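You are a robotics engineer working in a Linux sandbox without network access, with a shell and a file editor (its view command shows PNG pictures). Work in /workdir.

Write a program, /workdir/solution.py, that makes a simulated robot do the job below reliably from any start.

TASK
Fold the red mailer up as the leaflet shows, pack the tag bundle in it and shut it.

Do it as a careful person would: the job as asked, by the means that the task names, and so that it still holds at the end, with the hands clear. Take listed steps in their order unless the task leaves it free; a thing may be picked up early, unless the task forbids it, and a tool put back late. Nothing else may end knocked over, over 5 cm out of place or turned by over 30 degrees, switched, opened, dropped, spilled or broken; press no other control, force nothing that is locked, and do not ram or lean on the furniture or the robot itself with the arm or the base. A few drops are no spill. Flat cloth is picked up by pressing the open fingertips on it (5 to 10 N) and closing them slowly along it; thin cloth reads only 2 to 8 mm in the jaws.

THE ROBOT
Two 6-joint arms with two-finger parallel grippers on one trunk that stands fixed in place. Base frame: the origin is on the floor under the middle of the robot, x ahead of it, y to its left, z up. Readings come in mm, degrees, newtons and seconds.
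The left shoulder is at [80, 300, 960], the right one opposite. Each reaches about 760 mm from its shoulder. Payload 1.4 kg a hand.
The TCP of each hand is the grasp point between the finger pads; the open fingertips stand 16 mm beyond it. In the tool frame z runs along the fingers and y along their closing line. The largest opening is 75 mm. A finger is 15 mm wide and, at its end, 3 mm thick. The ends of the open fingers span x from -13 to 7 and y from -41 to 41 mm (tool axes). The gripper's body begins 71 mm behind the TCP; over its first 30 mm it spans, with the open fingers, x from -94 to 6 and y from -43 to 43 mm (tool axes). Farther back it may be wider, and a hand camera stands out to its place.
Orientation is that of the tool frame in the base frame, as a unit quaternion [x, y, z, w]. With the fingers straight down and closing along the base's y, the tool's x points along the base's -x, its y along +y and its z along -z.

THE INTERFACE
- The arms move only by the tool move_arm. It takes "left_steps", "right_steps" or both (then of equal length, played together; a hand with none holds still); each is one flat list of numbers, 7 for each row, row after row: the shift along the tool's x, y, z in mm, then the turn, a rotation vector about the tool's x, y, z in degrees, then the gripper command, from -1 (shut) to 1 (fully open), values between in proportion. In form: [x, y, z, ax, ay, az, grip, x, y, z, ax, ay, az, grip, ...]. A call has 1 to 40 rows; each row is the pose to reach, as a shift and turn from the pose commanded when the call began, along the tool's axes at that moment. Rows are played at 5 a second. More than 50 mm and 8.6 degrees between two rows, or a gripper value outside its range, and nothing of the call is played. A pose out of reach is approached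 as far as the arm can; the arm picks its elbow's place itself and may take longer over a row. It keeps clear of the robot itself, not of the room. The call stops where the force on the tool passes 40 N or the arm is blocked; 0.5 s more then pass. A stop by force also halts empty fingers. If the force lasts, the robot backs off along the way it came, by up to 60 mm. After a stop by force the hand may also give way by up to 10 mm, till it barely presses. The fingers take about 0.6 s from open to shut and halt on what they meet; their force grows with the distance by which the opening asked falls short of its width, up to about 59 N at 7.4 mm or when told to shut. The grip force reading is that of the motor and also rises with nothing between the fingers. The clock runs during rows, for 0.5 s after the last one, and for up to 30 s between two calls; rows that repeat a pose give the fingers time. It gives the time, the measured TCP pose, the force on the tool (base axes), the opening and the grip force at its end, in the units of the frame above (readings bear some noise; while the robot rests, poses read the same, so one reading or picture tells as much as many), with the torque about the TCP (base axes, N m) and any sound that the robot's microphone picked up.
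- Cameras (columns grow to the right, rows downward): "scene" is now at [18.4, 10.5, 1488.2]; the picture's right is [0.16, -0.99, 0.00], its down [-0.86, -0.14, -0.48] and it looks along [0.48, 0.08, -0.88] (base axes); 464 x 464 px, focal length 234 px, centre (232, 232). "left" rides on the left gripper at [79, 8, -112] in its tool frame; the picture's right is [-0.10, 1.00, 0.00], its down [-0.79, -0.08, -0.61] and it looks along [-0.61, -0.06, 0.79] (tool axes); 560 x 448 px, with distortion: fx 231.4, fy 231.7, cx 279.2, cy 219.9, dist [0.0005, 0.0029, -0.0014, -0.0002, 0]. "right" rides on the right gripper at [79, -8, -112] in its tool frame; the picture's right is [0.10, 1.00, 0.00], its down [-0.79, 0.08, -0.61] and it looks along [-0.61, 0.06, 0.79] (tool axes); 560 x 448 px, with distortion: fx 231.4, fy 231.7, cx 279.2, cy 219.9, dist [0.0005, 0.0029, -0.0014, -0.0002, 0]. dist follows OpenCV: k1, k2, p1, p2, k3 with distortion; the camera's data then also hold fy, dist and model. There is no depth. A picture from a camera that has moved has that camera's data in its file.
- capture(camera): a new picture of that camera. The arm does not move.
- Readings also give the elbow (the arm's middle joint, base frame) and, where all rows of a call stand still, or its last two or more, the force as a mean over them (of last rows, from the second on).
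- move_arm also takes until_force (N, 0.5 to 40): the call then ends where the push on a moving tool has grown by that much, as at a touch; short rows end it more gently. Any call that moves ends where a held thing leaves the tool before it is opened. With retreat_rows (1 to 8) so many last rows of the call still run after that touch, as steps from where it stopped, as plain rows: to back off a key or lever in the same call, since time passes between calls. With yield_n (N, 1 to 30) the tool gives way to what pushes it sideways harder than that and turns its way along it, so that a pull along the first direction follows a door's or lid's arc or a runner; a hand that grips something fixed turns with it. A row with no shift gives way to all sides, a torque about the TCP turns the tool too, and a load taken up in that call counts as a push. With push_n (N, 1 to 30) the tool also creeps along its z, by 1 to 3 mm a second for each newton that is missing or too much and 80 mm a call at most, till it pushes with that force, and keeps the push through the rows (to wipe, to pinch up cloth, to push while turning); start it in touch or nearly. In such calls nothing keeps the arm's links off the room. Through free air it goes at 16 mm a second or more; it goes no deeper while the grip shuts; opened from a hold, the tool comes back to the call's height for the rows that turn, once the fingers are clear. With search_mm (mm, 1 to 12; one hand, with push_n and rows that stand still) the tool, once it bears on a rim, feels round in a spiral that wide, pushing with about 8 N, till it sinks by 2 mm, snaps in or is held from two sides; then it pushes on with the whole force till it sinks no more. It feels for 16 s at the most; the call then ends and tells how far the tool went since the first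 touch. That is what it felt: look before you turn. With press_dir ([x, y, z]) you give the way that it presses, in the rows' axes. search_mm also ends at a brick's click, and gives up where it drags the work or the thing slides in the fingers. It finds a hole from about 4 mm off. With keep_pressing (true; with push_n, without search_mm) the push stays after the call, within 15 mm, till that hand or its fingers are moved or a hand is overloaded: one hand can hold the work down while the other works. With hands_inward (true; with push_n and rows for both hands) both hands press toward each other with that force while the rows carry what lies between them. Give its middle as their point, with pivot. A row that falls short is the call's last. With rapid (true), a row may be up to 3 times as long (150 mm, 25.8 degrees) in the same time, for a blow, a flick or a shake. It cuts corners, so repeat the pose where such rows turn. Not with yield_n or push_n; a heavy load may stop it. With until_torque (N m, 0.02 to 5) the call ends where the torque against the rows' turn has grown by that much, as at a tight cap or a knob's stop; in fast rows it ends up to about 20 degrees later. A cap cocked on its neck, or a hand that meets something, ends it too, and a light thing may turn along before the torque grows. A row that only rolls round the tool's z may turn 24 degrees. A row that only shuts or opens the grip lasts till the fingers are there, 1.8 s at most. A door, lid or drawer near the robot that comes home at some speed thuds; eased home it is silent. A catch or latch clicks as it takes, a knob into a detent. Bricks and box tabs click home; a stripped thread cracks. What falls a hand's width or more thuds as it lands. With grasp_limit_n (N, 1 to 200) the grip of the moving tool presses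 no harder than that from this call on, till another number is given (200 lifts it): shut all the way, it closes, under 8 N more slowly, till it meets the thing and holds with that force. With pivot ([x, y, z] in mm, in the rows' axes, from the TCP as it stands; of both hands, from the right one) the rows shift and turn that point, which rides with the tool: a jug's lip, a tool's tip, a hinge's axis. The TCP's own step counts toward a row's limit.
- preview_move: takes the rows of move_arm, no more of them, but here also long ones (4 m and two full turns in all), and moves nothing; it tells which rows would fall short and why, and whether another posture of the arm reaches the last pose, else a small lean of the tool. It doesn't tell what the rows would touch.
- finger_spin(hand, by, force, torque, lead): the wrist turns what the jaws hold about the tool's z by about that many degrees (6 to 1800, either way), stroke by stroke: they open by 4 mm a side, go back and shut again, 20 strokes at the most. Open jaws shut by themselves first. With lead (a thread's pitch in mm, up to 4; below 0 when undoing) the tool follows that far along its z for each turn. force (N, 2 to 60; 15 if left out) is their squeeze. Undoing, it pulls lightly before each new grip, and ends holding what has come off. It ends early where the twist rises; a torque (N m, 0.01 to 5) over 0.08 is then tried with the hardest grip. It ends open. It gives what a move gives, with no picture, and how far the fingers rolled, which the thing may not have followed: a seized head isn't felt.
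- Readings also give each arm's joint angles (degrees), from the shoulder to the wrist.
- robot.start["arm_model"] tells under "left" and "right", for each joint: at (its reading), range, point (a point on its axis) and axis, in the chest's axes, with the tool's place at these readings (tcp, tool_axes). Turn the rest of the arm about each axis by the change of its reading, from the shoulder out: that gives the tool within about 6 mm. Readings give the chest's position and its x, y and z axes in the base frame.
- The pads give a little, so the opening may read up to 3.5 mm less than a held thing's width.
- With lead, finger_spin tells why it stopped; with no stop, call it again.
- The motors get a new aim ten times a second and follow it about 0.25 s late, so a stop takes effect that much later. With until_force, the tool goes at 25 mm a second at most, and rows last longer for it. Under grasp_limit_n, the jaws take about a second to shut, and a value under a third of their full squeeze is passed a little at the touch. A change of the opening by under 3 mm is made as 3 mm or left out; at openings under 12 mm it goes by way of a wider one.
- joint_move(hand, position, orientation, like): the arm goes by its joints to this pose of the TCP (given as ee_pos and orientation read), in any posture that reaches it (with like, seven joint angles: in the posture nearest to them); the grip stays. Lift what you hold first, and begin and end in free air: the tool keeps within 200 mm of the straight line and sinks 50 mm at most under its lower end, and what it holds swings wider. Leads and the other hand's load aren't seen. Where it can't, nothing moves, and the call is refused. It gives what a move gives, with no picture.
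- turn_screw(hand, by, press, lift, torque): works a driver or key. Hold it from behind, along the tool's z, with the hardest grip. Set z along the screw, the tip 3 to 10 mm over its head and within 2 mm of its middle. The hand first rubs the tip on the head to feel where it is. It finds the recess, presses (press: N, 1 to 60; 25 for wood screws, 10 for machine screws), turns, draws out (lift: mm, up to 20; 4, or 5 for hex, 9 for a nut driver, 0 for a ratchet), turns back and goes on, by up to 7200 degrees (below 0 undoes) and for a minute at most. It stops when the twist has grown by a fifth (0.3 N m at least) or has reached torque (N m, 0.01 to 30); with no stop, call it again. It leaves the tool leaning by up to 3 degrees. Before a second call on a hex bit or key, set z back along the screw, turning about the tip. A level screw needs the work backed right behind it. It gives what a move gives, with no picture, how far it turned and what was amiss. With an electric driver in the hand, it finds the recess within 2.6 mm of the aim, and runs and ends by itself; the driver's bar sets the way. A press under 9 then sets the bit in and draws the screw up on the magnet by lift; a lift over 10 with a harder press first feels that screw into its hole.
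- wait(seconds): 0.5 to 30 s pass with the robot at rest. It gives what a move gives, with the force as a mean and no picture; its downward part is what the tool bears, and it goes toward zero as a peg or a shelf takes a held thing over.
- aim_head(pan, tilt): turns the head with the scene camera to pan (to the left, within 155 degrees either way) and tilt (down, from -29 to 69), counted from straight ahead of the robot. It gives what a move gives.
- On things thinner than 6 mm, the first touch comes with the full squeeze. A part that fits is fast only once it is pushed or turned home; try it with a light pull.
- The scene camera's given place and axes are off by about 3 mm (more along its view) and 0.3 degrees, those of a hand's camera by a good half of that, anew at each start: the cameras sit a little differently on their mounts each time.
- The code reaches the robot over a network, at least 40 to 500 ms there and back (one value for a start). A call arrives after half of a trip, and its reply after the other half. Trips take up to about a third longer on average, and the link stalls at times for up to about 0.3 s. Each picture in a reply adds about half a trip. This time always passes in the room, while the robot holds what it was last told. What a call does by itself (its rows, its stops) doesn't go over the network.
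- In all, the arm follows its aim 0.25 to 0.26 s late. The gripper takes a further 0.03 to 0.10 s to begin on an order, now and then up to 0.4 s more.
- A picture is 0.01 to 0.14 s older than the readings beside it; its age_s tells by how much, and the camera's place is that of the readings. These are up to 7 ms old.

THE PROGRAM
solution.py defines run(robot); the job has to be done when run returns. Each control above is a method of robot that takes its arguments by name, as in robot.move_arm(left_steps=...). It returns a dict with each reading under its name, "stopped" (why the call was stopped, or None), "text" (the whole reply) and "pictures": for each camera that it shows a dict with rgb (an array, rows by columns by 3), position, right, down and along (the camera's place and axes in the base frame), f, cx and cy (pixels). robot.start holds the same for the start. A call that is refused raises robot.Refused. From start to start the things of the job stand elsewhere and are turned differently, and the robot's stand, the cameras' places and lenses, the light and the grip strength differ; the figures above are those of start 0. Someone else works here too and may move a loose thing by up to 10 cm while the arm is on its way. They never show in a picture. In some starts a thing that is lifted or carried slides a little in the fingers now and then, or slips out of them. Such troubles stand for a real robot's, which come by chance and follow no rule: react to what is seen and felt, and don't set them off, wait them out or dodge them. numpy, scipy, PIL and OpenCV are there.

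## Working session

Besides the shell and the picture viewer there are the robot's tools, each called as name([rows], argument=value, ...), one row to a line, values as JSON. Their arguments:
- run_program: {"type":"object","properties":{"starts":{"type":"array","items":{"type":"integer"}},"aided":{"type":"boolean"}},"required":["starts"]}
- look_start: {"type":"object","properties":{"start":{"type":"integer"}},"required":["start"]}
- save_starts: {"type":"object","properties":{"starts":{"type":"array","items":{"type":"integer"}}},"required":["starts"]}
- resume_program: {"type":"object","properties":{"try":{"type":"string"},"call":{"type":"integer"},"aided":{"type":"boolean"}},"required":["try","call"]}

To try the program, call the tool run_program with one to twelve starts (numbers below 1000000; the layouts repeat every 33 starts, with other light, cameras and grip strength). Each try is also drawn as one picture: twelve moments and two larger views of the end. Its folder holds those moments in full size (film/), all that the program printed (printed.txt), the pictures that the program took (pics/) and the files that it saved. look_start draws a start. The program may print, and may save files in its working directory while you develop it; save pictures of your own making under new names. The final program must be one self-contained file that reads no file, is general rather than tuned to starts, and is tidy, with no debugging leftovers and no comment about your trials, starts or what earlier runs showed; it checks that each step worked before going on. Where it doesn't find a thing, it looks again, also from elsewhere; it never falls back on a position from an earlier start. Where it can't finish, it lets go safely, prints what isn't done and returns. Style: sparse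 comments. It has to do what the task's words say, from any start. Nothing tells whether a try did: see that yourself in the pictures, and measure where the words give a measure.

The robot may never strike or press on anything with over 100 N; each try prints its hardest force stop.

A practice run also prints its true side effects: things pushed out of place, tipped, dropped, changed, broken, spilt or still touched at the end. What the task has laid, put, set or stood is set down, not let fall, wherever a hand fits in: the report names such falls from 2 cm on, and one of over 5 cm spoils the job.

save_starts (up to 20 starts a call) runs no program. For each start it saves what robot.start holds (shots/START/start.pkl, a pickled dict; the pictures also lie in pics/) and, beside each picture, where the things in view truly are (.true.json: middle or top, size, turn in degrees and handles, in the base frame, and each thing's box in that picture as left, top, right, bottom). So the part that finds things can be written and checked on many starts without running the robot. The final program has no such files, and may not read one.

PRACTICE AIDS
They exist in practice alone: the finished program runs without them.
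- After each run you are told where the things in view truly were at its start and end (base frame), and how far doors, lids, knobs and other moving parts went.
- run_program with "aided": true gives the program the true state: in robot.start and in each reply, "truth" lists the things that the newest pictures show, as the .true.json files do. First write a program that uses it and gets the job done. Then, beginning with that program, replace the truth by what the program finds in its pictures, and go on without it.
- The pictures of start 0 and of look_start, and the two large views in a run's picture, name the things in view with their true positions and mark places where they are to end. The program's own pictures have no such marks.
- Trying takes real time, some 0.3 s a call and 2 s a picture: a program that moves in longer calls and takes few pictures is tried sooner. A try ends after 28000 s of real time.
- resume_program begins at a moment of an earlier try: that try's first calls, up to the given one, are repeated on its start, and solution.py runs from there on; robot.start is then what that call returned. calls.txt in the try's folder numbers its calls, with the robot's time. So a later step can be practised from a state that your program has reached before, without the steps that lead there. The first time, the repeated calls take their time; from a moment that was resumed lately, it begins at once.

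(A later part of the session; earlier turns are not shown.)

run_program(starts=[34,70,107,143,179,213,247,281,317,355,389,401])

```text
start 34: the program ran to its end; ended at 825 s after 386 calls; force stops 0; side effects: none; picture: runs/116_start34/film.png
truly, at the start (base frame, mm): red mailer middle [489.0, 232.0, 741.0], turned -101.0 degrees; tag bundle middle [594.0, -22.0, 751.0], turned -15.0 degrees; red mailer inside top [493.0, 231.0, 742.0], turned -101.0 degrees; red mailer front wall middle [421.0, 245.0, 741.0], turned to 0.0 degrees (shut 90.0, open 0.0); red mailer right front ear middle [403.0, 149.0, 741.0], turned to -0.0 degrees (shut 90.0, open 0.0); red mailer left front ear middle [441.0, 341.0, 741.0], turned to -0.0 degrees (shut 90.0, open 0.0); red mailer right outer wall middle [469.0, 129.0, 741.0], turned to -0.0 degrees (shut 90.0, open 0.0); red mailer right wall top middle [464.0, 104.0, 741.0], turned to -0.0 degrees (shut 90.0, open 0.0); red mailer left outer wall middle [509.0, 334.0, 741.0], turned to -0.0 degrees (shut 90.0, open 0.0); red mailer right inner wall middle [459.0, 79.0, 741.0], turned to 0.0 degrees (shut 90.0, open 0.0); red mailer back wall middle [557.0, 218.0, 741.0], turned to -0.0 degrees (shut 90.0, open 0.0); red mailer left inner wall middle [519.0, 384.0, 741.0], turned to 0.0 degrees (shut 90.0, open 0.0); red mailer right back ear middle [536.0, 123.0, 741.0], turned to 0.0 degrees (shut 90.0, open 0.0); red mailer left back ear middle [574.0, 315.0, 741.0], turned to 0.0 degrees (shut 90.0, open 0.0); red mailer lid middle [624.0, 205.0, 741.0], turned to -0.0 degrees (shut 90.0, open 0.0); red mailer right lid wing middle [608.0, 117.0, 741.0], turned to 0.0 degrees (shut 90.0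, open 0.0)
truly, at the end (base frame, mm): red mailer inside top [426.0, 77.0, 742.0], turned -84.0 degrees; red mailer left wall top middle [414.0, 155.0, 788.0], turned to 92.8 degrees (shut 90.0, open 0.0); red mailer left outer wall middle [413.0, 157.0, 765.0], turned to 89.4 degrees (shut 90.0, open 0.0); red mailer left inner wall middle [414.0, 152.0, 765.0], turned to 86.3 degrees (shut 90.0, open 0.0); red mailer left lid wing middle [414.0, 148.0, 769.0], turned to 93.4 degrees (shut 90.0, open 0.0)
truly, parts that move: red mailer front wall turns from 90 (shut) to 0 (open) degrees: 0 at the start, 0 to 89.9 on the way, 89.4 at the end; red mailer right front ear turns from 90 (shut) to 0 (open) degrees: -0 at the start, -0.8 to 92.7 on the way, 90.5 at the end; red mailer left front ear turns from 90 (shut) to 0 (open) degrees: -0 at the start, -0.8 to 101.1 on the way, 89.4 at the end; red mailer right outer wall turns from 90 (shut) to 0 (open) degrees: -0 at the start, -4.5 to 90.6 on the way, 89.4 at the end; red mailer right wall top turns from 90 (shut) to 0 (open) degrees: -0 at the start, -0 to 99.7 on the way, 93.3 at the end; red mailer left outer wall turns from 90 (shut) to 0 (open) degrees: -0 at the start, -0 to 90.6 on the way, 89.4 at the end; red mailer right inner wall turns from 90 (shut) to 0 (open) degrees: 0 at the start, 0 to 106.7 on the way, 85.8 at the end; red mailer back wall turns from 90 (shut) to 0 (open) degrees: -0 at the start, -0 to 141 on the way, 91.2 at the end
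The mailer is packed and shut.

start 70: the program ran to its end; ended at 822 s after 523 calls; force stops 0; side effects: none; picture: runs/116_start70/film.png
truly, at the start (base frame, mm): red mailer middle [420.0, 75.0, 741.0], turned 64.0 degrees; tag bundle middle [427.0, -107.0, 751.0], turned -152.0 degrees; red mailer inside top [416.0, 77.0, 742.0], turned 64.0 degrees; red mailer right lid wing middle [335.0, 217.0, 741.0], turned to 0.0 degrees (shut 90.0, open 0.0); red mailer right back ear middle [403.0, 193.0, 741.0], turned to 0.0 degrees (shut 90.0, open 0.0); red mailer lid middle [296.0, 137.0, 741.0], turned to -0.0 degrees (shut 90.0, open 0.0); red mailer back wall middle [357.0, 106.0, 741.0], turned to -0.0 degrees (shut 90.0, open 0.0); red mailer tuck flap middle [238.0, 166.0, 741.0], turned to -0.0 degrees (shut 90.0, open 0.0); red mailer right outer wall middle [466.0, 169.0, 741.0], turned to -0.0 degrees (shut 90.0, open 0.0); red mailer right wall top middle [478.0, 192.0, 741.0], turned to -0.0 degrees (shut 90.0, open 0.0); red mailer right inner wall middle [489.0, 215.0, 741.0], turned to -0.0 degrees (shut 90.0, open 0.0); red mailer left lid wing middle [255.0, 57.0, 741.0], turned to 0.0 degrees (shut 90.0, open 0.0); red mailer left back ear middle [316.0, 18.0, 741.0], turned to 0.0 degrees (shut 90.0, open 0.0); red mailer right front ear middle [524.0, 133.0, 741.0], turned to -0.0 degrees (shut 90.0, open 0.0); red mailer front wall middle [482.0, 45.0, 741.0], turned to 0.0 degrees (shut 90.0, open 0.0); red mailer left outer wall middle [373.0, -18.0, 741.0], turned to -0.0 degrees (shut 90.0, open 0.0)
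truly, at the end (base frame, mm): red mailer inside top [402.0, 71.0, 742.0], turned -88.0 degrees; red mailer left wall top middle [395.0, 149.0, 788.0], turned to 94.7 degrees (shut 90.0, open 0.0); red mailer left outer wall middle [394.0, 152.0, 765.0], turned to 89.4 degrees (shut 90.0, open 0.0); red mailer left lid wing middle [394.0, 143.0, 769.0], turned to 88.9 degrees (shut 90.0, open 0.0); red mailer left inner wall middle [395.0, 147.0, 765.0], turned to 84.4 degrees (shut 90.0, open 0.0)
truly, parts that move: red mailer right lid wing turns from 90 (shut) to 0 (open) degrees: 0 at the start, -0.2 to 161.3 on the way, 92.1 at the end; red mailer right back ear turns from 90 (shut) to 0 (open) degrees: 0 at the start, -2.2 to 90.1 on the way, 89.5 at the end; red mailer lid turns from 90 (shut) to 0 (open) degrees: -0 at the start, -43.1 to 91.1 on the way, 91.1 at the end; red mailer back wall turns from 90 (shut) to 0 (open) degrees: -0 at the start, -0 to 139 on the way, 91.5 at the end; red mailer tuck flap turns from 90 (shut) to 0 (open) degrees: -0 at the start, -0 to 127.2 on the way, 88.4 at the end; red mailer right outer wall turns from 90 (shut) to 0 (open) degrees: -0 at the start, -4.3 to 90.5 on the way, 89.4 at the end; red mailer right wall top turns from 90 (shut) to 0 (open) degrees: -0 at the start, -0 to 97.3 on the way, 92.9 at the end; red mailer right inner wall turns from 90 (shut) to 0 (open) degrees: -0 at the start, -0 to 112.8 on the way, 86.2 at the end
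The mailer is packed and shut.

start 107: the program ran to its end; ended at 850 s after 425 calls; force stops 0; side effects: none; picture: runs/116_start107/film.png
truly, at the start (base frame, mm): red mailer middle [459.0, 138.0, 741.0], turned -127.0 degrees; tag bundle middle [562.0, -96.0, 751.0], turned 175.0 degrees; red mailer inside top [462.0, 135.0, 742.0], turned -127.0 degrees; red mailer front wall middle [404.0, 179.0, 741.0], turned to 0.0 degrees (shut 90.0, open 0.0); red mailer right front ear middle [346.0, 101.0, 741.0], turned to -0.0 degrees (shut 90.0, open 0.0); red mailer left front ear middle [464.0, 256.0, 741.0], turned to -0.0 degrees (shut 90.0, open 0.0); red mailer right outer wall middle [396.0, 54.0, 741.0], turned to -0.0 degrees (shut 90.0, open 0.0); red mailer right wall top middle [380.0, 34.0, 741.0], turned to -0.0 degrees (shut 90.0, open 0.0); red mailer left outer wall middle [522.0, 221.0, 741.0], turned to -0.0 degrees (shut 90.0, open 0.0); red mailer right inner wall middle [365.0, 14.0, 741.0], turned to 0.0 degrees (shut 90.0, open 0.0); red mailer left wall top middle [538.0, 241.0, 741.0], turned to -0.0 degrees (shut 90.0, open 0.0); red mailer back wall middle [514.0, 95.0, 741.0], turned to -0.0 degrees (shut 90.0, open 0.0); red mailer left inner wall middle [553.0, 261.0, 741.0], turned to 0.0 degrees (shut 90.0, open 0.0); red mailer right back ear middle [454.0, 19.0, 741.0], turned to 0.0 degrees (shut 90.0, open 0.0); red mailer left back ear middle [572.0, 174.0, 741.0], turned to 0.0 degrees (shut 90.0, open 0.0); red mailer lid middle [569.0, 54.0, 741.0], turned to -0.0 degrees (shut 90.0, open 0.0)
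truly, at the end (base frame, mm): red mailer inside top [406.0, 75.0, 742.0], turned -87.0 degrees; red mailer left wall top middle [398.0, 153.0, 788.0], turned to 92.4 degrees (shut 90.0, open 0.0); red mailer left outer wall middle [398.0, 156.0, 765.0], turned to 89.4 degrees (shut 90.0, open 0.0); red mailer left inner wall middle [398.0, 150.0, 765.0], turned to 86.7 degrees (shut 90.0, open 0.0); red mailer left lid wing middle [398.0, 147.0, 769.0], turned to 89.3 degrees (shut 90.0, open 0.0)
truly, parts that move: red mailer front wall turns from 90 (shut) to 0 (open) degrees: 0 at the start, 0 to 92.2 on the way, 89.1 at the end; red mailer right front ear turns from 90 (shut) to 0 (open) degrees: -0 at the start, -1.4 to 92.4 on the way, 90.1 at the end; red mailer left front ear turns from 90 (shut) to 0 (open) degrees: -0 at the start, -1.4 to 93.2 on the way, 89.4 at the end; red mailer right outer wall turns from 90 (shut) to 0 (open) degrees: -0 at the start, -3.4 to 90.6 on the way, 89.4 at the end; red mailer right wall top turns from 90 (shut) to 0 (open) degrees: -0 at the start, -0 to 101.7 on the way, 92.5 at the end; red mailer left outer wall turns from 90 (shut) to 0 (open) degrees: -0 at the start, -0.1 to 90.6 on the way, 89.4 at the end; red mailer right inner wall turns from 90 (shut) to 0 (open) degrees: 0 at the start, 0 to 112.3 on the way, 86.6 at the end; red mailer left wall top turns from 90 (shut) to 0 (open) degrees: -0 at the start, -0 to 103.5 on the way, 92.4 at the end
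The mailer is packed and shut.

start 143: the program ran to its end; ended at 773 s after 383 calls; force stops 0; side effects: none; picture: runs/116_start143/film.png
truly, at the start (base frame, mm): red mailer middle [410.0, -9.0, 741.0], turned -77.0 degrees; tag bundle middle [531.0, -178.0, 751.0], turned 91.0 degrees; red mailer inside top [414.0, -8.0, 742.0], turned -77.0 degrees; red mailer left front ear middle [323.0, 72.0, 741.0], turned to -0.0 degrees (shut 90.0, open 0.0); red mailer right front ear middle [365.0, -119.0, 741.0], turned to -0.0 degrees (shut 90.0, open 0.0); red mailer front wall middle [343.0, -24.0, 741.0], turned to 0.0 degrees (shut 90.0, open 0.0); red mailer left outer wall middle [388.0, 93.0, 741.0], turned to -0.0 degrees (shut 90.0, open 0.0); red mailer left wall top middle [382.0, 118.0, 741.0], turned to -0.0 degrees (shut 90.0, open 0.0); red mailer right inner wall middle [444.0, -161.0, 741.0], turned to 0.0 degrees (shut 90.0, open 0.0); red mailer right wall top middle [439.0, -136.0, 741.0], turned to -0.0 degrees (shut 90.0, open 0.0); red mailer left inner wall middle [376.0, 143.0, 741.0], turned to 0.0 degrees (shut 90.0, open 0.0); red mailer right outer wall middle [433.0, -111.0, 741.0], turned to -0.0 degrees (shut 90.0, open 0.0); red mailer left back ear middle [455.0, 101.0, 741.0], turned to 0.0 degrees (shut 90.0, open 0.0); red mailer right back ear middle [498.0, -90.0, 741.0], turned to 0.0 degrees (shut 90.0, open 0.0); red mailer back wall middle [478.0, 6.0, 741.0], turned to -0.0 degrees (shut 90.0, open 0.0); red mailer left lid wing middle [527.0, 109.0, 741.0], turned to 0.0 degrees (shut 90.0, open 0.0)
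truly, at the end (base frame, mm): red mailer inside top [408.0, 78.0, 742.0], turned -87.0 degrees; red mailer left wall top middle [400.0, 156.0, 788.0], turned to 93.0 degrees (shut 90.0, open 0.0); red mailer left outer wall middle [400.0, 159.0, 765.0], turned to 89.4 degrees (shut 90.0, open 0.0); red mailer left inner wall middle [400.0, 154.0, 765.0], turned to 86.1 degrees (shut 90.0, open 0.0); red mailer left lid wing middle [399.0, 150.0, 769.0], turned to 91.4 degrees (shut 90.0, open 0.0)
truly, parts that move: red mailer left front ear turns from 90 (shut) to 0 (open) degrees: -0 at the start, -1.3 to 96.5 on the way, 89.4 at the end; red mailer right front ear turns from 90 (shut) to 0 (open) degrees: -0 at the start, -1.3 to 90.3 on the way, 90.1 at the end; red mailer front wall turns from 90 (shut) to 0 (open) degrees: 0 at the start, 0 to 92.1 on the way, 89.2 at the end; red mailer left outer wall turns from 90 (shut) to 0 (open) degrees: -0 at the start, -0.1 to 90.6 on the way, 89.4 at the end; red mailer left wall top turns from 90 (shut) to 0 (open) degrees: -0 at the start, -0 to 103.2 on the way, 93 at the end; red mailer right inner wall turns from 90 (shut) to 0 (open) degrees: 0 at the start, 0 to 110 on the way, 86.1 at the end; red mailer right wall top turns from 90 (shut) to 0 (open) degrees: -0 at the start, -0 to 93.9 on the way, 93 at the end; red mailer left inner wall turns from 90 (shut) to 0 (open) degrees: 0 at the start, 0 to 109.8 on the way, 86.1 at the end
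The mailer is packed and shut.

start 179: the program ran to its end; ended at 768 s after 393 calls; force stops 0; side effects: none; picture: runs/116_start179/film.png
truly, at the start (base frame, mm): red mailer middle [459.0, 168.0, 741.0], turned -108.0 degrees; tag bundle middle [534.0, -122.0, 751.0], turned 154.0 degrees; red mailer inside top [463.0, 167.0, 742.0], turned -108.0 degrees; red mailer right front ear middle [365.0, 95.0, 741.0], turned to -0.0 degrees (shut 90.0, open 0.0); red mailer front wall middle [393.0, 189.0, 741.0], turned to 0.0 degrees (shut 90.0, open 0.0); red mailer right outer wall middle [428.0, 69.0, 741.0], turned to -0.0 degrees (shut 90.0, open 0.0); red mailer left front ear middle [424.0, 282.0, 741.0], turned to -0.0 degrees (shut 90.0, open 0.0); red mailer right wall top middle [420.0, 44.0, 741.0], turned to -0.0 degrees (shut 90.0, open 0.0); red mailer right inner wall middle [412.0, 20.0, 741.0], turned to 0.0 degrees (shut 90.0, open 0.0); red mailer left outer wall middle [491.0, 268.0, 741.0], turned to -0.0 degrees (shut 90.0, open 0.0); red mailer right back ear middle [494.0, 55.0, 741.0], turned to 0.0 degrees (shut 90.0, open 0.0); red mailer back wall middle [526.0, 147.0, 741.0], turned to -0.0 degrees (shut 90.0, open 0.0); red mailer left inner wall middle [506.0, 316.0, 741.0], turned to 0.0 degrees (shut 90.0, open 0.0); red mailer left back ear middle [553.0, 241.0, 741.0], turned to 0.0 degrees (shut 90.0, open 0.0); red mailer right lid wing middle [565.0, 41.0, 741.0], turned to 0.0 degrees (shut 90.0, open 0.0); red mailer lid middle [591.0, 127.0, 741.0], turned to -0.0 degrees (shut 90.0, open 0.0)
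truly, at the end (base frame, mm): red mailer inside top [414.0, 79.0, 742.0], turned -86.0 degrees; red mailer left wall top middle [405.0, 158.0, 788.0], turned to 92.2 degrees (shut 90.0, open 0.0); red mailer left outer wall middle [405.0, 160.0, 765.0], turned to 89.4 degrees (shut 90.0, open 0.0); red mailer left lid wing middle [405.0, 152.0, 769.0], turned to 88.8 degrees (shut 90.0, open 0.0)
truly, parts that move: red mailer right front ear turns from 90 (shut) to 0 (open) degrees: -0 at the start, -0.9 to 91.7 on the way, 89.4 at the end; red mailer front wall turns from 90 (shut) to 0 (open) degrees: 0 at the start, 0 to 89.6 on the way, 89.2 at the end; red mailer right outer wall turns from 90 (shut) to 0 (open) degrees: -0 at the start, -7.1 to 90.6 on the way, 89.4 at the end; red mailer left front ear turns from 90 (shut) to 0 (open) degrees: -0 at the start, -0.9 to 100.5 on the way, 89.4 at the end; red mailer right wall top turns from 90 (shut) to 0 (open) degrees: -0 at the start, -0 to 101 on the way, 93.9 at the end; red mailer right inner wall turns from 90 (shut) to 0 (open) degrees: 0 at the start, 0 to 108 on the way, 85.2 at the end; red mailer left outer wall turns from 90 (shut) to 0 (open) degrees: -0 at the start, -0.1 to 90.6 on the way, 89.4 at the end; red mailer right back ear turns from 90 (shut) to 0 (open) degrees: 0 at the start, -3.9 to 92.2 on the way, 90.3 at the end
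The mailer is packed and shut.

start 213: the program ran to its end; ended at 767 s after 390 calls; force stops 0; side effects: none; picture: runs/116_start213/film.png
truly, at the start (base frame, mm): red mailer middle [483.0, 110.0, 741.0], turned 21.0 degrees; tag bundle middle [452.0, -50.0, 751.0], turned -160.0 degrees; red mailer inside top [481.0, 114.0, 742.0], turned 21.0 degrees; red mailer left lid wing middle [350.0, 210.0, 741.0], turned to 0.0 degrees (shut 90.0, open 0.0); red mailer left back ear middle [367.0, 139.0, 741.0], turned to 0.0 degrees (shut 90.0, open 0.0); red mailer lid middle [434.0, 240.0, 741.0], turned to -0.0 degrees (shut 90.0, open 0.0); red mailer tuck flap middle [412.0, 301.0, 741.0], turned to -0.0 degrees (shut 90.0, open 0.0); red mailer back wall middle [458.0, 176.0, 741.0], turned to -0.0 degrees (shut 90.0, open 0.0); red mailer left outer wall middle [385.0, 74.0, 741.0], turned to -0.0 degrees (shut 90.0, open 0.0); red mailer left wall top middle [361.0, 65.0, 741.0], turned to -0.0 degrees (shut 90.0, open 0.0); red mailer left inner wall middle [337.0, 56.0, 741.0], turned to -0.0 degrees (shut 90.0, open 0.0); red mailer right lid wing middle [518.0, 272.0, 741.0], turned to 0.0 degrees (shut 90.0, open 0.0); red mailer right back ear middle [551.0, 208.0, 741.0], turned to 0.0 degrees (shut 90.0, open 0.0); red mailer left front ear middle [415.0, 13.0, 741.0], turned to -0.0 degrees (shut 90.0, open 0.0); red mailer front wall middle [507.0, 46.0, 741.0], turned to 0.0 degrees (shut 90.0, open 0.0); red mailer right outer wall middle [581.0, 147.0, 741.0], turned to -0.0 degrees (shut 90.0, open 0.0)
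truly, at the end (base frame, mm): red mailer inside top [412.0, 75.0, 742.0], turned -87.0 degrees; red mailer left wall top middle [404.0, 154.0, 788.0], turned to 93.7 degrees (shut 90.0, open 0.0); red mailer left outer wall middle [404.0, 156.0, 765.0], turned to 89.4 degrees (shut 90.0, open 0.0); red mailer left inner wall middle [404.0, 151.0, 765.0], turned to 85.4 degrees (shut 90.0, open 0.0); red mailer left lid wing middle [404.0, 147.0, 769.0], turned to 91.9 degrees (shut 90.0, open 0.0)
truly, parts that move: red mailer left lid wing turns from 90 (shut) to 0 (open) degrees: 0 at the start, 0 to 158.9 on the way, 91.9 at the end; red mailer left back ear turns from 90 (shut) to 0 (open) degrees: 0 at the start, -4 to 94.8 on the way, 89.4 at the end; red mailer lid turns from 90 (shut) to 0 (open) degrees: -0 at the start, -44.8 to 91.3 on the way, 91.3 at the end; red mailer tuck flap turns from 90 (shut) to 0 (open) degrees: -0 at the start, -0 to 128.6 on the way, 88.1 at the end; red mailer back wall turns from 90 (shut) to 0 (open) degrees: -0 at the start, -0.1 to 140.3 on the way, 91.3 at the end; red mailer left outer wall turns from 90 (shut) to 0 (open) degrees: -0 at the start, -0.7 to 90.6 on the way, 89.4 at the end; red mailer left wall top turns from 90 (shut) to 0 (open) degrees: -0 at the start, -0 to 103 on the way, 93.7 at the end; red mailer left inner wall turns from 90 (shut) to 0 (open) degrees: -0 at the start, -0 to 109.1 on the way, 85.4 at the end
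Trouble: the tag bundle isn't in the fingers
The mailer is packed and shut.

start 247: the program ran to its end; ended at 718 s after 408 calls; force stops 0; side effects: none; picture: runs/116_start247/film.png
truly, at the start (base frame, mm): red mailer middle [486.0, 150.0, 741.0], turned 4.0 degrees; tag bundle middle [503.0, -116.0, 751.0], turned 162.0 degrees; red mailer inside top [486.0, 154.0, 742.0], turned 4.0 degrees; red mailer left back ear middle [384.0, 211.0, 741.0], turned to 0.0 degrees (shut 90.0, open 0.0); red mailer left lid wing middle [388.0, 284.0, 741.0], turned to 0.0 degrees (shut 90.0, open 0.0); red mailer left inner wall middle [331.0, 140.0, 741.0], turned to 0.0 degrees (shut 90.0, open 0.0); red mailer left wall top middle [356.0, 142.0, 741.0], turned to -0.0 degrees (shut 90.0, open 0.0); red mailer left outer wall middle [382.0, 143.0, 741.0], turned to -0.0 degrees (shut 90.0, open 0.0); red mailer back wall middle [482.0, 220.0, 741.0], turned to -0.0 degrees (shut 90.0, open 0.0); red mailer lid middle [477.0, 288.0, 741.0], turned to -0.0 degrees (shut 90.0, open 0.0); red mailer left front ear middle [393.0, 76.0, 741.0], turned to -0.0 degrees (shut 90.0, open 0.0); red mailer tuck flap middle [473.0, 353.0, 741.0], turned to -0.0 degrees (shut 90.0, open 0.0); red mailer front wall middle [491.0, 81.0, 741.0], turned to 0.0 degrees (shut 90.0, open 0.0); red mailer right lid wing middle [566.0, 295.0, 741.0], turned to 0.0 degrees (shut 90.0, open 0.0); red mailer right back ear middle [580.0, 224.0, 741.0], turned to 0.0 degrees (shut 90.0, open 0.0); red mailer right outer wall middle [591.0, 157.0, 741.0], turned to -0.0 degrees (shut 90.0, open 0.0)
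truly, at the end (base frame, mm): red mailer inside top [405.0, 73.0, 742.0], turned -90.0 degrees; red mailer left wall top middle [400.0, 152.0, 788.0], turned to 92.7 degrees (shut 90.0, open 0.0); red mailer left outer wall middle [400.0, 154.0, 765.0], turned to 89.4 degrees (shut 90.0, open 0.0); red mailer left inner wall middle [400.0, 149.0, 765.0], turned to 86.4 degrees (shut 90.0, open 0.0); red mailer left lid wing middle [400.0, 146.0, 769.0], turned to 88.9 degrees (shut 90.0, open 0.0)
truly, parts that move: red mailer left back ear turns from 90 (shut) to 0 (open) degrees: 0 at the start, -3.5 to 104.5 on the way, 89.4 at the end; red mailer left lid wing turns from 90 (shut) to 0 (open) degrees: 0 at the start, 0 to 164.4 on the way, 88.9 at the end; red mailer left inner wall turns from 90 (shut) to 0 (open) degrees: 0 at the start, -0.1 to 113.8 on the way, 86.4 at the end; red mailer left wall top turns from 90 (shut) to 0 (open) degrees: -0 at the start, -0.3 to 102.7 on the way, 92.7 at the end; red mailer left outer wall turns from 90 (shut) to 0 (open) degrees: -0 at the start, -0 to 90.6 on the way, 89.4 at the end; red mailer back wall turns from 90 (shut) to 0 (open) degrees: -0 at the start, -0.1 to 139.9 on the way, 91.5 at the end; red mailer lid turns from 90 (shut) to 0 (open) degrees: -0 at the start, -44.7 to 91.1 on the way, 91.1 at the end; red mailer left front ear turns from 90 (shut) to 0 (open) degrees: -0 at the start, -1 to 95.6 on the way, 89.4 at the end
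The mailer is packed and shut.

start 281: the program ran to its end; ended at 821 s after 432 calls; force stops 0; side effects: none; picture: runs/116_start281/film.png
truly, at the start (base frame, mm): red mailer middle [478.0, 256.0, 741.0], turned 179.0 degrees; tag bundle middle [576.0, -62.0, 751.0], turned -14.0 degrees; red mailer inside top [478.0, 252.0, 742.0], turned 179.0 degrees; red mailer right front ear middle [381.0, 325.0, 741.0], turned to -0.0 degrees (shut 90.0, open 0.0); red mailer right inner wall middle [322.0, 258.0, 741.0], turned to -0.0 degrees (shut 90.0, open 0.0); red mailer right wall top middle [348.0, 258.0, 741.0], turned to -0.0 degrees (shut 90.0, open 0.0); red mailer right outer wall middle [373.0, 257.0, 741.0], turned to -0.0 degrees (shut 90.0, open 0.0); red mailer right back ear middle [379.0, 189.0, 741.0], turned to 0.0 degrees (shut 90.0, open 0.0); red mailer front wall middle [479.0, 325.0, 741.0], turned to 0.0 degrees (shut 90.0, open 0.0); red mailer back wall middle [477.0, 186.0, 741.0], turned to -0.0 degrees (shut 90.0, open 0.0); red mailer right lid wing middle [386.0, 118.0, 741.0], turned to 0.0 degrees (shut 90.0, open 0.0); red mailer lid middle [476.0, 118.0, 741.0], turned to -0.0 degrees (shut 90.0, open 0.0); red mailer left front ear middle [577.0, 322.0, 741.0], turned to -0.0 degrees (shut 90.0, open 0.0); red mailer left outer wall middle [582.0, 254.0, 741.0], turned to -0.0 degrees (shut 90.0, open 0.0); red mailer left back ear middle [575.0, 186.0, 741.0], turned to 0.0 degrees (shut 90.0, open 0.0); red mailer left wall top middle [608.0, 253.0, 741.0], turned to -0.0 degrees (shut 90.0, open 0.0)
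truly, at the end (base frame, mm): red mailer inside top [409.0, 100.0, 742.0], turned -89.0 degrees; red mailer left wall top middle [404.0, 179.0, 788.0], turned to 93.4 degrees (shut 90.0, open 0.0); red mailer left outer wall middle [404.0, 181.0, 765.0], turned to 89.4 degrees (shut 90.0, open 0.0); red mailer left inner wall middle [404.0, 176.0, 765.0], turned to 85.7 degrees (shut 90.0, open 0.0); red mailer left lid wing middle [404.0, 172.0, 769.0], turned to 92.2 degrees (shut 90.0, open 0.0)
truly, parts that move: red mailer right front ear turns from 90 (shut) to 0 (open) degrees: -0 at the start, -1.1 to 90.3 on the way, 90 at the end; red mailer right inner wall turns from 90 (shut) to 0 (open) degrees: -0 at the start, -0.3 to 112 on the way, 86 at the end; red mailer right wall top turns from 90 (shut) to 0 (open) degrees: -0 at the start, -0 to 100.6 on the way, 93.1 at the end; red mailer right outer wall turns from 90 (shut) to 0 (open) degrees: -0 at the start, -3.3 to 90.5 on the way, 89.4 at the end; red mailer right back ear turns from 90 (shut) to 0 (open) degrees: 0 at the start, -2.9 to 90.1 on the way, 89.9 at the end; red mailer front wall turns from 90 (shut) to 0 (open) degrees: 0 at the start, 0 to 91.8 on the way, 89.2 at the end; red mailer back wall turns from 90 (shut) to 0 (open) degrees: -0 at the start, -0 to 139.5 on the way, 91.3 at the end; red mailer right lid wing turns from 90 (shut) to 0 (open) degrees: 0 at the start, 0 to 158.8 on the way, 92 at the end
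The mailer is packed and shut.

start 317: the program ran to its end; ended at 723 s after 400 calls; force stops 0; side effects: none; picture: runs/116_start317/film.png
truly, at the start (base frame, mm): red mailer middle [564.0, 176.0, 741.0], turned 66.0 degrees; tag bundle middle [598.0, -95.0, 751.0], turned 145.0 degrees; red mailer inside top [560.0, 178.0, 742.0], turned 66.0 degrees; red mailer tuck flap middle [379.0, 261.0, 741.0], turned to -0.0 degrees (shut 90.0, open 0.0); red mailer left lid wing middle [400.0, 153.0, 741.0], turned to 0.0 degrees (shut 90.0, open 0.0); red mailer lid middle [438.0, 233.0, 741.0], turned to -0.0 degrees (shut 90.0, open 0.0); red mailer left back ear middle [461.0, 115.0, 741.0], turned to 0.0 degrees (shut 90.0, open 0.0); red mailer back wall middle [500.0, 205.0, 741.0], turned to -0.0 degrees (shut 90.0, open 0.0); red mailer right lid wing middle [474.0, 315.0, 741.0], turned to 0.0 degrees (shut 90.0, open 0.0); red mailer right back ear middle [542.0, 293.0, 741.0], turned to 0.0 degrees (shut 90.0, open 0.0); red mailer left outer wall middle [520.0, 81.0, 741.0], turned to -0.0 degrees (shut 90.0, open 0.0); red mailer left wall top middle [510.0, 58.0, 741.0], turned to 0.0 degrees (shut 90.0, open 0.0); red mailer left inner wall middle [499.0, 35.0, 741.0], turned to 0.0 degrees (shut 90.0, open 0.0); red mailer right outer wall middle [607.0, 272.0, 741.0], turned to -0.0 degrees (shut 90.0, open 0.0); red mailer right wall top middle [617.0, 295.0, 741.0], turned to -0.0 degrees (shut 90.0, open 0.0); red mailer left front ear middle [585.0, 59.0, 741.0], turned to -0.0 degrees (shut 90.0, open 0.0)
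truly, at the end (base frame, mm): 
truly, parts that move: red mailer tuck flap turns from 90 (shut) to 0 (open) degrees: -0 at the start, -0 to 129 on the way, 88.1 at the end; red mailer left lid wing turns from 90 (shut) to 0 (open) degrees: 0 at the start, 0 to 160.4 on the way, 92.4 at the end; red mailer lid turns from 90 (shut) to 0 (open) degrees: -0 at the start, -44.5 to 91.4 on the way, 91.4 at the end; red mailer left back ear turns from 90 (shut) to 0 (open) degrees: 0 at the start, -3.1 to 96.7 on the way, 89.4 at the end; red mailer back wall turns from 90 (shut) to 0 (open) degrees: -0 at the start, -0.1 to 139.7 on the way, 91.2 at the end; red mailer right lid wing turns from 90 (shut) to 0 (open) degrees: 0 at the start, 0 to 156.6 on the way, 90.1 at the end; red mailer right back ear turns from 90 (shut) to 0 (open) degrees: 0 at the start, -3.1 to 90.1 on the way, 89.8 at the end; red mailer left outer wall turns from 90 (shut) to 0 (open) degrees: -0 at the start, -0.7 to 90.6 on the way, 89.4 at the end
The mailer is packed and shut.

start 355: the program ran to its end; ended at 694 s after 376 calls; force stops 0; side effects: none; picture: runs/116_start355/film.png
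truly, at the start (base frame, mm): red mailer middle [528.0, 80.0, 741.0], turned 56.0 degrees; tag bundle middle [631.0, -77.0, 751.0], turned -162.0 degrees; red mailer inside top [524.0, 82.0, 742.0], turned 56.0 degrees; red mailer left inner wall middle [440.0, -49.0, 741.0], turned to 0.0 degrees (shut 90.0, open 0.0); red mailer tuck flap middle [360.0, 194.0, 741.0], turned to -0.0 degrees (shut 90.0, open 0.0); red mailer left lid wing middle [362.0, 84.0, 741.0], turned to 0.0 degrees (shut 90.0, open 0.0); red mailer left wall top middle [454.0, -28.0, 741.0], turned to -0.0 degrees (shut 90.0, open 0.0); red mailer lid middle [413.0, 157.0, 741.0], turned to -0.0 degrees (shut 90.0, open 0.0); red mailer left back ear middle [417.0, 37.0, 741.0], turned to 0.0 degrees (shut 90.0, open 0.0); red mailer left outer wall middle [469.0, -7.0, 741.0], turned to -0.0 degrees (shut 90.0, open 0.0); red mailer back wall middle [470.0, 119.0, 741.0], turned to -0.0 degrees (shut 90.0, open 0.0); red mailer right lid wing middle [463.0, 232.0, 741.0], turned to 0.0 degrees (shut 90.0, open 0.0); red mailer left front ear middle [529.0, -39.0, 741.0], turned to -0.0 degrees (shut 90.0, open 0.0); red mailer right back ear middle [526.0, 199.0, 741.0], turned to 0.0 degrees (shut 90.0, open 0.0); red mailer front wall middle [585.0, 41.0, 741.0], turned to 0.0 degrees (shut 90.0, open 0.0); red mailer right outer wall middle [586.0, 166.0, 741.0], turned to -0.0 degrees (shut 90.0, open 0.0)
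truly, at the end (base frame, mm): red mailer inside top [401.0, 79.0, 742.0], turned -87.0 degrees; red mailer left wall top middle [393.0, 157.0, 788.0], turned to 92.5 degrees (shut 90.0, open 0.0); red mailer left outer wall middle [393.0, 159.0, 765.0], turned to 89.4 degrees (shut 90.0, open 0.0); red mailer left inner wall middle [393.0, 154.0, 765.0], turned to 86.6 degrees (shut 90.0, open 0.0); red mailer left lid wing middle [393.0, 151.0, 769.0], turned to 90.2 degrees (shut 90.0, open 0.0)
truly, parts that move: red mailer left inner wall turns from 90 (shut) to 0 (open) degrees: 0 at the start, 0 to 110.6 on the way, 86.6 at the end; red mailer tuck flap turns from 90 (shut) to 0 (open) degrees: -0 at the start, -0 to 130.2 on the way, 88 at the end; red mailer left lid wing turns from 90 (shut) to 0 (open) degrees: 0 at the start, -0.1 to 158.3 on the way, 90.2 at the end; red mailer left wall top turns from 90 (shut) to 0 (open) degrees: -0 at the start, -0 to 103 on the way, 92.5 at the end; red mailer lid turns from 90 (shut) to 0 (open) degrees: -0 at the start, -44.6 to 91.5 on the way, 91.5 at the end; red mailer left back ear turns from 90 (shut) to 0 (open) degrees: 0 at the start, -3.7 to 91.5 on the way, 89.4 at the end; red mailer left outer wall turns from 90 (shut) to 0 (open) degrees: -0 at the start, -0 to 90.6 on the way, 89.4 at the end; red mailer back wall turns from 90 (shut) to 0 (open) degrees: -0 at the start, -0.2 to 140.3 on the way, 91.2 at the end
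The mailer is packed and shut.

start 389: the program ran to its end; ended at 830 s after 399 calls; force stops 0; side effects: none; picture: runs/116_start389/film.png
truly, at the start (base frame, mm): red mailer middle [477.0, 16.0, 741.0], turned 71.0 degrees; tag bundle middle [614.0, -168.0, 751.0], turned -17.0 degrees; red mailer inside top [473.0, 17.0, 742.0], turned 71.0 degrees; red mailer right lid wing middle [374.0, 145.0, 741.0], turned to 0.0 degrees (shut 90.0, open 0.0); red mailer right back ear middle [444.0, 130.0, 741.0], turned to 0.0 degrees (shut 90.0, open 0.0); red mailer lid middle [347.0, 60.0, 741.0], turned to -0.0 degrees (shut 90.0, open 0.0); red mailer tuck flap middle [285.0, 81.0, 741.0], turned to -0.0 degrees (shut 90.0, open 0.0); red mailer back wall middle [411.0, 38.0, 741.0], turned to -0.0 degrees (shut 90.0, open 0.0); red mailer right outer wall middle [511.0, 115.0, 741.0], turned to -0.0 degrees (shut 90.0, open 0.0); red mailer right wall top middle [519.0, 139.0, 741.0], turned to -0.0 degrees (shut 90.0, open 0.0); red mailer right inner wall middle [527.0, 163.0, 741.0], turned to -0.0 degrees (shut 90.0, open 0.0); red mailer left lid wing middle [317.0, -24.0, 741.0], turned to 0.0 degrees (shut 90.0, open 0.0); red mailer left back ear middle [382.0, -55.0, 741.0], turned to 0.0 degrees (shut 90.0, open 0.0); red mailer right front ear middle [573.0, 87.0, 741.0], turned to -0.0 degrees (shut 90.0, open 0.0); red mailer front wall middle [543.0, -6.0, 741.0], turned to 0.0 degrees (shut 90.0, open 0.0); red mailer left outer wall middle [444.0, -83.0, 741.0], turned to -0.0 degrees (shut 90.0, open 0.0)
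truly, at the end (base frame, mm): red mailer inside top [406.0, 81.0, 742.0], turned -86.0 degrees; red mailer left wall top middle [396.0, 159.0, 788.0], turned to 92.3 degrees (shut 90.0, open 0.0); red mailer left outer wall middle [396.0, 162.0, 765.0], turned to 89.4 degrees (shut 90.0, open 0.0); red mailer left inner wall middle [396.0, 157.0, 765.0], turned to 86.8 degrees (shut 90.0, open 0.0); red mailer left lid wing middle [396.0, 153.0, 769.0], turned to 91.6 degrees (shut 90.0, open 0.0)
truly, parts that move: red mailer right lid wing turns from 90 (shut) to 0 (open) degrees: 0 at the start, 0 to 159.6 on the way, 90.7 at the end; red mailer right back ear turns from 90 (shut) to 0 (open) degrees: 0 at the start, -4.1 to 90.3 on the way, 90.1 at the end; red mailer lid turns from 90 (shut) to 0 (open) degrees: -0 at the start, -45 to 91.2 on the way, 91.2 at the end; red mailer tuck flap turns from 90 (shut) to 0 (open) degrees: -0 at the start, -0 to 125.8 on the way, 88.2 at the end; red mailer back wall turns from 90 (shut) to 0 (open) degrees: -0 at the start, -0.1 to 140.3 on the way, 91.4 at the end; red mailer right outer wall turns from 90 (shut) to 0 (open) degrees: -0 at the start, -2.7 to 90.6 on the way, 89.4 at the end; red mailer right wall top turns from 90 (shut) to 0 (open) degrees: -0 at the start, -0 to 101.8 on the way, 92.9 at the end; red mailer right inner wall turns from 90 (shut) to 0 (open) degrees: -0 at the start, -0 to 110.9 on the way, 86.3 at the end
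The mailer is packed and shut.

start 401: the program ran to its end; ended at 766 s after 431 calls; force stops 0; side effects: none; picture: runs/116_start401/film.png
truly, at the start (base frame, mm): red mailer middle [536.0, 289.0, 741.0], turned 25.0 degrees; tag bundle middle [541.0, 38.0, 751.0], turned 135.0 degrees; red mailer inside top [534.0, 292.0, 742.0], turned 25.0 degrees; red mailer left inner wall middle [395.0, 223.0, 741.0], turned to -0.0 degrees (shut 90.0, open 0.0); red mailer left wall top middle [418.0, 234.0, 741.0], turned to -0.0 degrees (shut 90.0, open 0.0); red mailer left back ear middle [419.0, 309.0, 741.0], turned to 0.0 degrees (shut 90.0, open 0.0); red mailer left lid wing middle [396.0, 377.0, 741.0], turned to 0.0 degrees (shut 90.0, open 0.0); red mailer left outer wall middle [441.0, 245.0, 741.0], turned to -0.0 degrees (shut 90.0, open 0.0); red mailer left front ear middle [476.0, 186.0, 741.0], turned to -0.0 degrees (shut 90.0, open 0.0); red mailer back wall middle [506.0, 352.0, 741.0], turned to -0.0 degrees (shut 90.0, open 0.0); red mailer lid middle [478.0, 414.0, 741.0], turned to -0.0 degrees (shut 90.0, open 0.0); red mailer tuck flap middle [450.0, 473.0, 741.0], turned to -0.0 degrees (shut 90.0, open 0.0); red mailer front wall middle [565.0, 226.0, 741.0], turned to 0.0 degrees (shut 90.0, open 0.0); red mailer right back ear middle [596.0, 391.0, 741.0], turned to 0.0 degrees (shut 90.0, open 0.0); red mailer right outer wall middle [631.0, 333.0, 741.0], turned to -0.0 degrees (shut 90.0, open 0.0); red mailer right front ear middle [653.0, 268.0, 741.0], turned to -0.0 degrees (shut 90.0, open 0.0)
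truly, at the end (base frame, mm): red mailer inside top [421.0, 104.0, 742.0], turned -85.0 degrees; red mailer left wall top middle [410.0, 182.0, 788.0], turned to 92.2 degrees (shut 90.0, open 0.0); red mailer left outer wall middle [410.0, 184.0, 765.0], turned to 89.4 degrees (shut 90.0, open 0.0); red mailer left lid wing middle [410.0, 176.0, 769.0], turned to 88.7 degrees (shut 90.0, open 0.0)
truly, parts that move: red mailer left inner wall turns from 90 (shut) to 0 (open) degrees: -0 at the start, -0 to 115 on the way, 86.9 at the end; red mailer left wall top turns from 90 (shut) to 0 (open) degrees: -0 at the start, -0 to 103.3 on the way, 92.2 at the end; red mailer left back ear turns from 90 (shut) to 0 (open) degrees: 0 at the start, -1.3 to 96.6 on the way, 89.4 at the end; red mailer left lid wing turns from 90 (shut) to 0 (open) degrees: 0 at the start, 0 to 157.1 on the way, 88.7 at the end; red mailer left outer wall turns from 90 (shut) to 0 (open) degrees: -0 at the start, -0.3 to 90.6 on the way, 89.4 at the end; red mailer left front ear turns from 90 (shut) to 0 (open) degrees: -0 at the start, -0.9 to 93.5 on the way, 89.4 at the end; red mailer back wall turns from 90 (shut) to 0 (open) degrees: -0 at the start, -0.1 to 138.1 on the way, 91.4 at the end; red mailer lid turns from 90 (shut) to 0 (open) degrees: -0 at the start, -42.4 to 91.2 on the way, 91.2 at the end
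The mailer is packed and shut.
```

```bash
cd /workdir; cp solution.py v/final_116.py; ls runs/116_start34 runs/116_start34/film; ls runs/116_start34/pics | tail -6; cat runs/116_start*/printed.txt | sort | uniq -c
```

```text
runs/116_start34:
calls.txt
film
film.png
pics
printed.txt
solution.py

runs/116_start34/film:
00_0s.png
01_68s.png
02_221s.png
03_315s.png
04_395s.png
05_519s.png
06_565s.png
07_608s.png
08_670s.png
09_733s.png
10_819s.png
11_825s.png
409_scene.json
409_scene.png
410_right.json
410_right.png
412_scene.json
412_scene.png
     12 The mailer is packed and shut.
      1 Trouble: the tag bundle isn't in the fingers
```

```bash
cd /workdir; cat > ends.py <<'E'
import sys,glob,cv2,numpy as np
ims=[]
for d in sorted(glob.glob(f'runs/{sys.argv[1]}_*'),key=lambda d:int(d.split('start')[1])):
    im=cv2.imread(sorted(glob.glob(d+'/pics/*_right.png'))[-1]); im=cv2.resize(im,(392,314),interpolation=cv2.INTER_AREA)
    cv2.putText(im,d.split('start')[1],(5,22),0,0.7,(0,255,255),2); ims.append(im)
while len(ims)%4: ims.append(np.zeros_like(ims[0]))
cv2.imwrite('v/a.png',np.vstack([np.hstack(ims[i:i+4]) for i in range(0,len(ims),4)]))
E
python3 ends.py 116
```

```text
(no output)
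```

View /workdir/v/a.png

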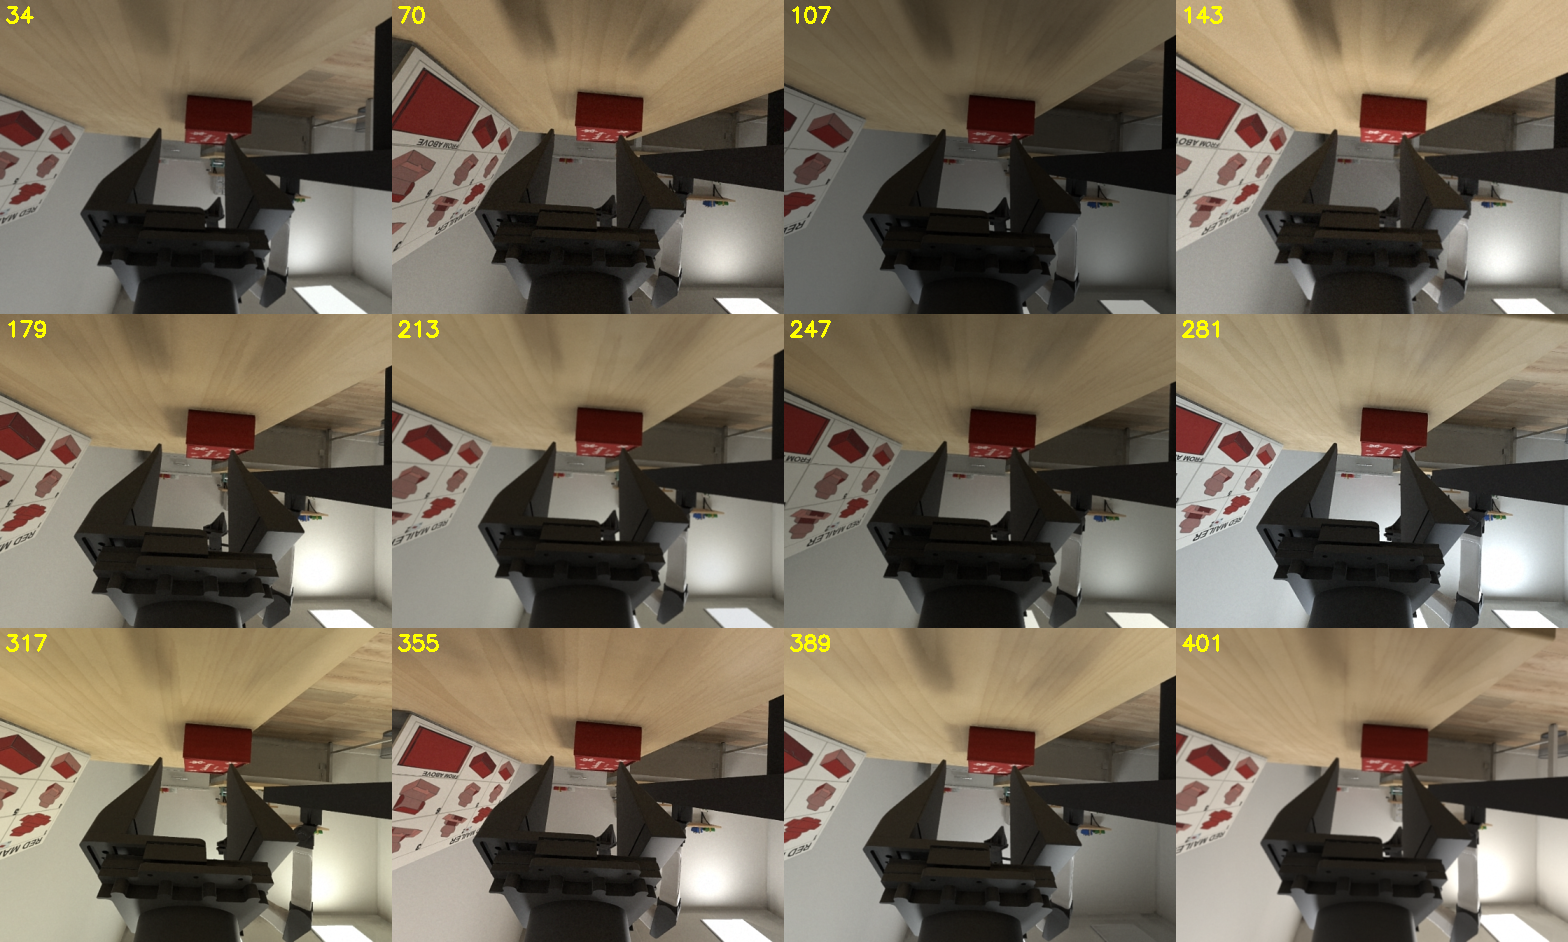

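View /workdir/runs/116_start213/film.png

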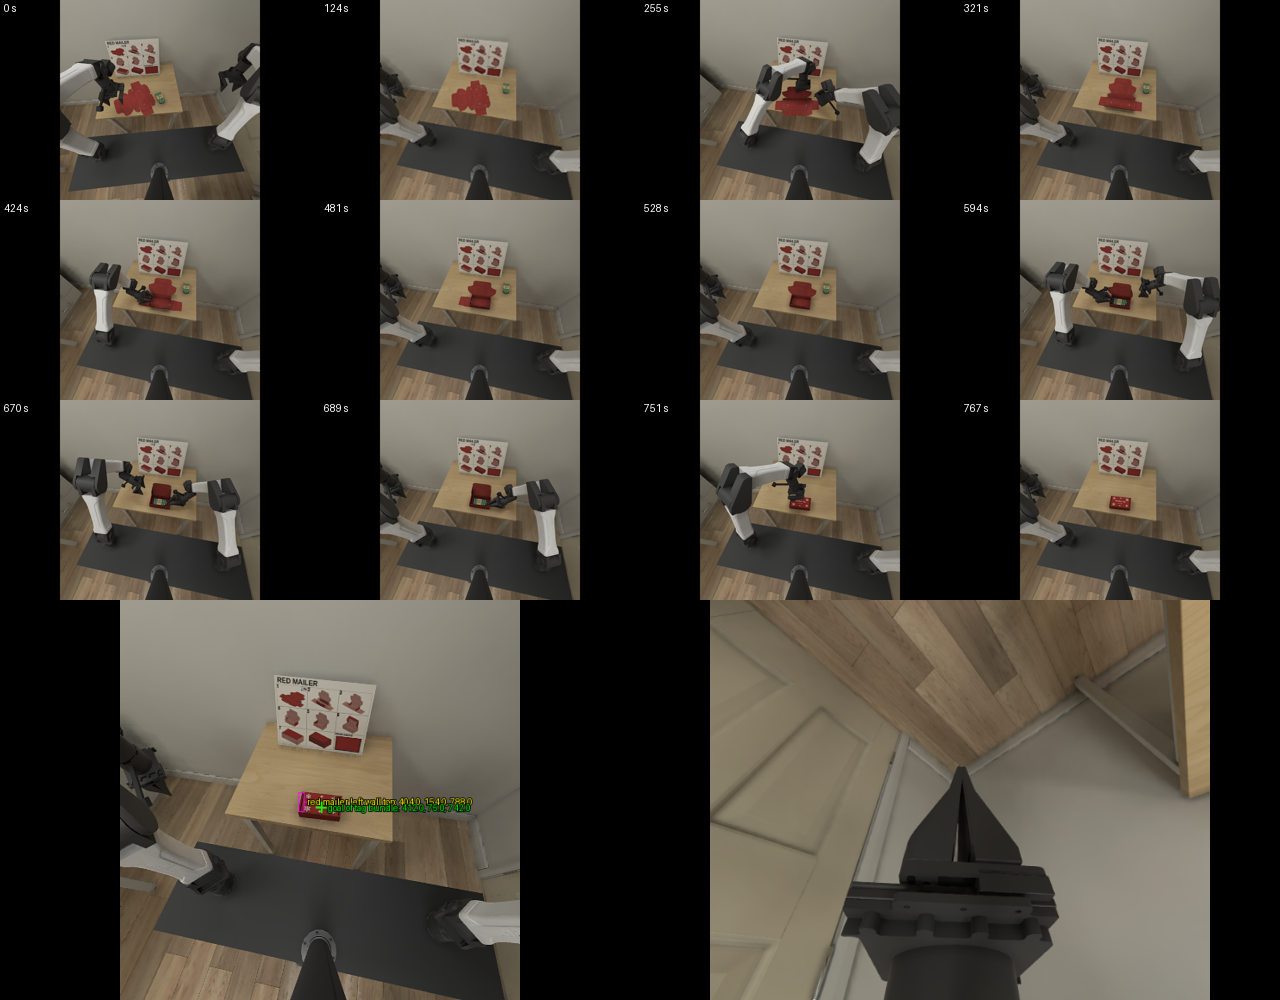

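```bash
cd /workdir; cat > packed.py <<'E'
import sys,glob,cv2,json,numpy as np
ims=[]
for d in sorted(glob.glob(f'runs/{sys.argv[1]}_*'),key=lambda d:int(d.split('start')[1])):
    sc=sorted(glob.glob(d+'/pics/*_scene.png'),key=lambda f:int(f.split('/')[-1].split('_')[0]))
    col=[]
    for f in (sc[-5],sc[-1]):
        im=cv2.imread(f); last=cv2.imread(sc[-1]).astype(int); m=(last[...,2]>1.9*last[...,1]+10); m[:185]=0
        n,lab,st,c=cv2.connectedComponentsWithStats(m.astype(np.uint8)); x,y=c[1+st[1:,4].argmax()].astype(int)
        col.append(cv2.resize(im[y-48:y+32,x-40:x+40],(240,240),interpolation=cv2.INTER_CUBIC))
    im=np.vstack(col); cv2.putText(im,d.split('start')[1],(5,22),0,0.7,(0,255,255),2); ims.append(im)
while len(ims)%6: ims.append(np.zeros_like(ims[0]))
cv2.imwrite('v/a.png',np.vstack([np.hstack(ims[i:i+6]) for i in range(0,len(ims),6)]))
E
python3 packed.py 116; sed -n 18,45p runs/116_start213/calls.txt | tr '\n' ';'; ls runs/116_start213/pics/*.png | head -24 | xargs -n1 basename | tr '\n' ' '
```

```text
18 45.2 s move_arm;19 45.3 s capture;20 46.2 s capture;21 51.1 s move_arm;22 51.2 s capture;23 52.8 s move_arm;24 58.4 s move_arm;25 60.7 s move_arm;26 64.4 s move_arm;27 65.3 s move_arm;28 66.4 s aim_head;29 66.6 s capture;30 67.5 s capture;31 73.3 s move_arm;32 73.6 s capture;33 77.2 s move_arm;34 77.4 s capture;35 79.6 s move_arm;36 79.8 s capture;37 82.6 s move_arm;38 88.6 s move_arm;39 88.8 s capture;40 92.5 s move_arm;41 92.7 s capture;42 95.5 s move_arm;43 95.7 s capture;44 99.8 s move_arm;45 100.0 s capture;000_left.png 000_right.png 000_scene.png 003_scene.png 004_scene.png 007_left.png 010_left.png 012_left.png 017_right.png 020_right.png 022_right.png 025_scene.png 026_scene.png 028_right.png 038_scene.png 039_scene.png 042_left.png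 044_left.png 047_left.png 051_right.png 053_right.png 056_right.png 058_scene.png 059_scene.png 
```

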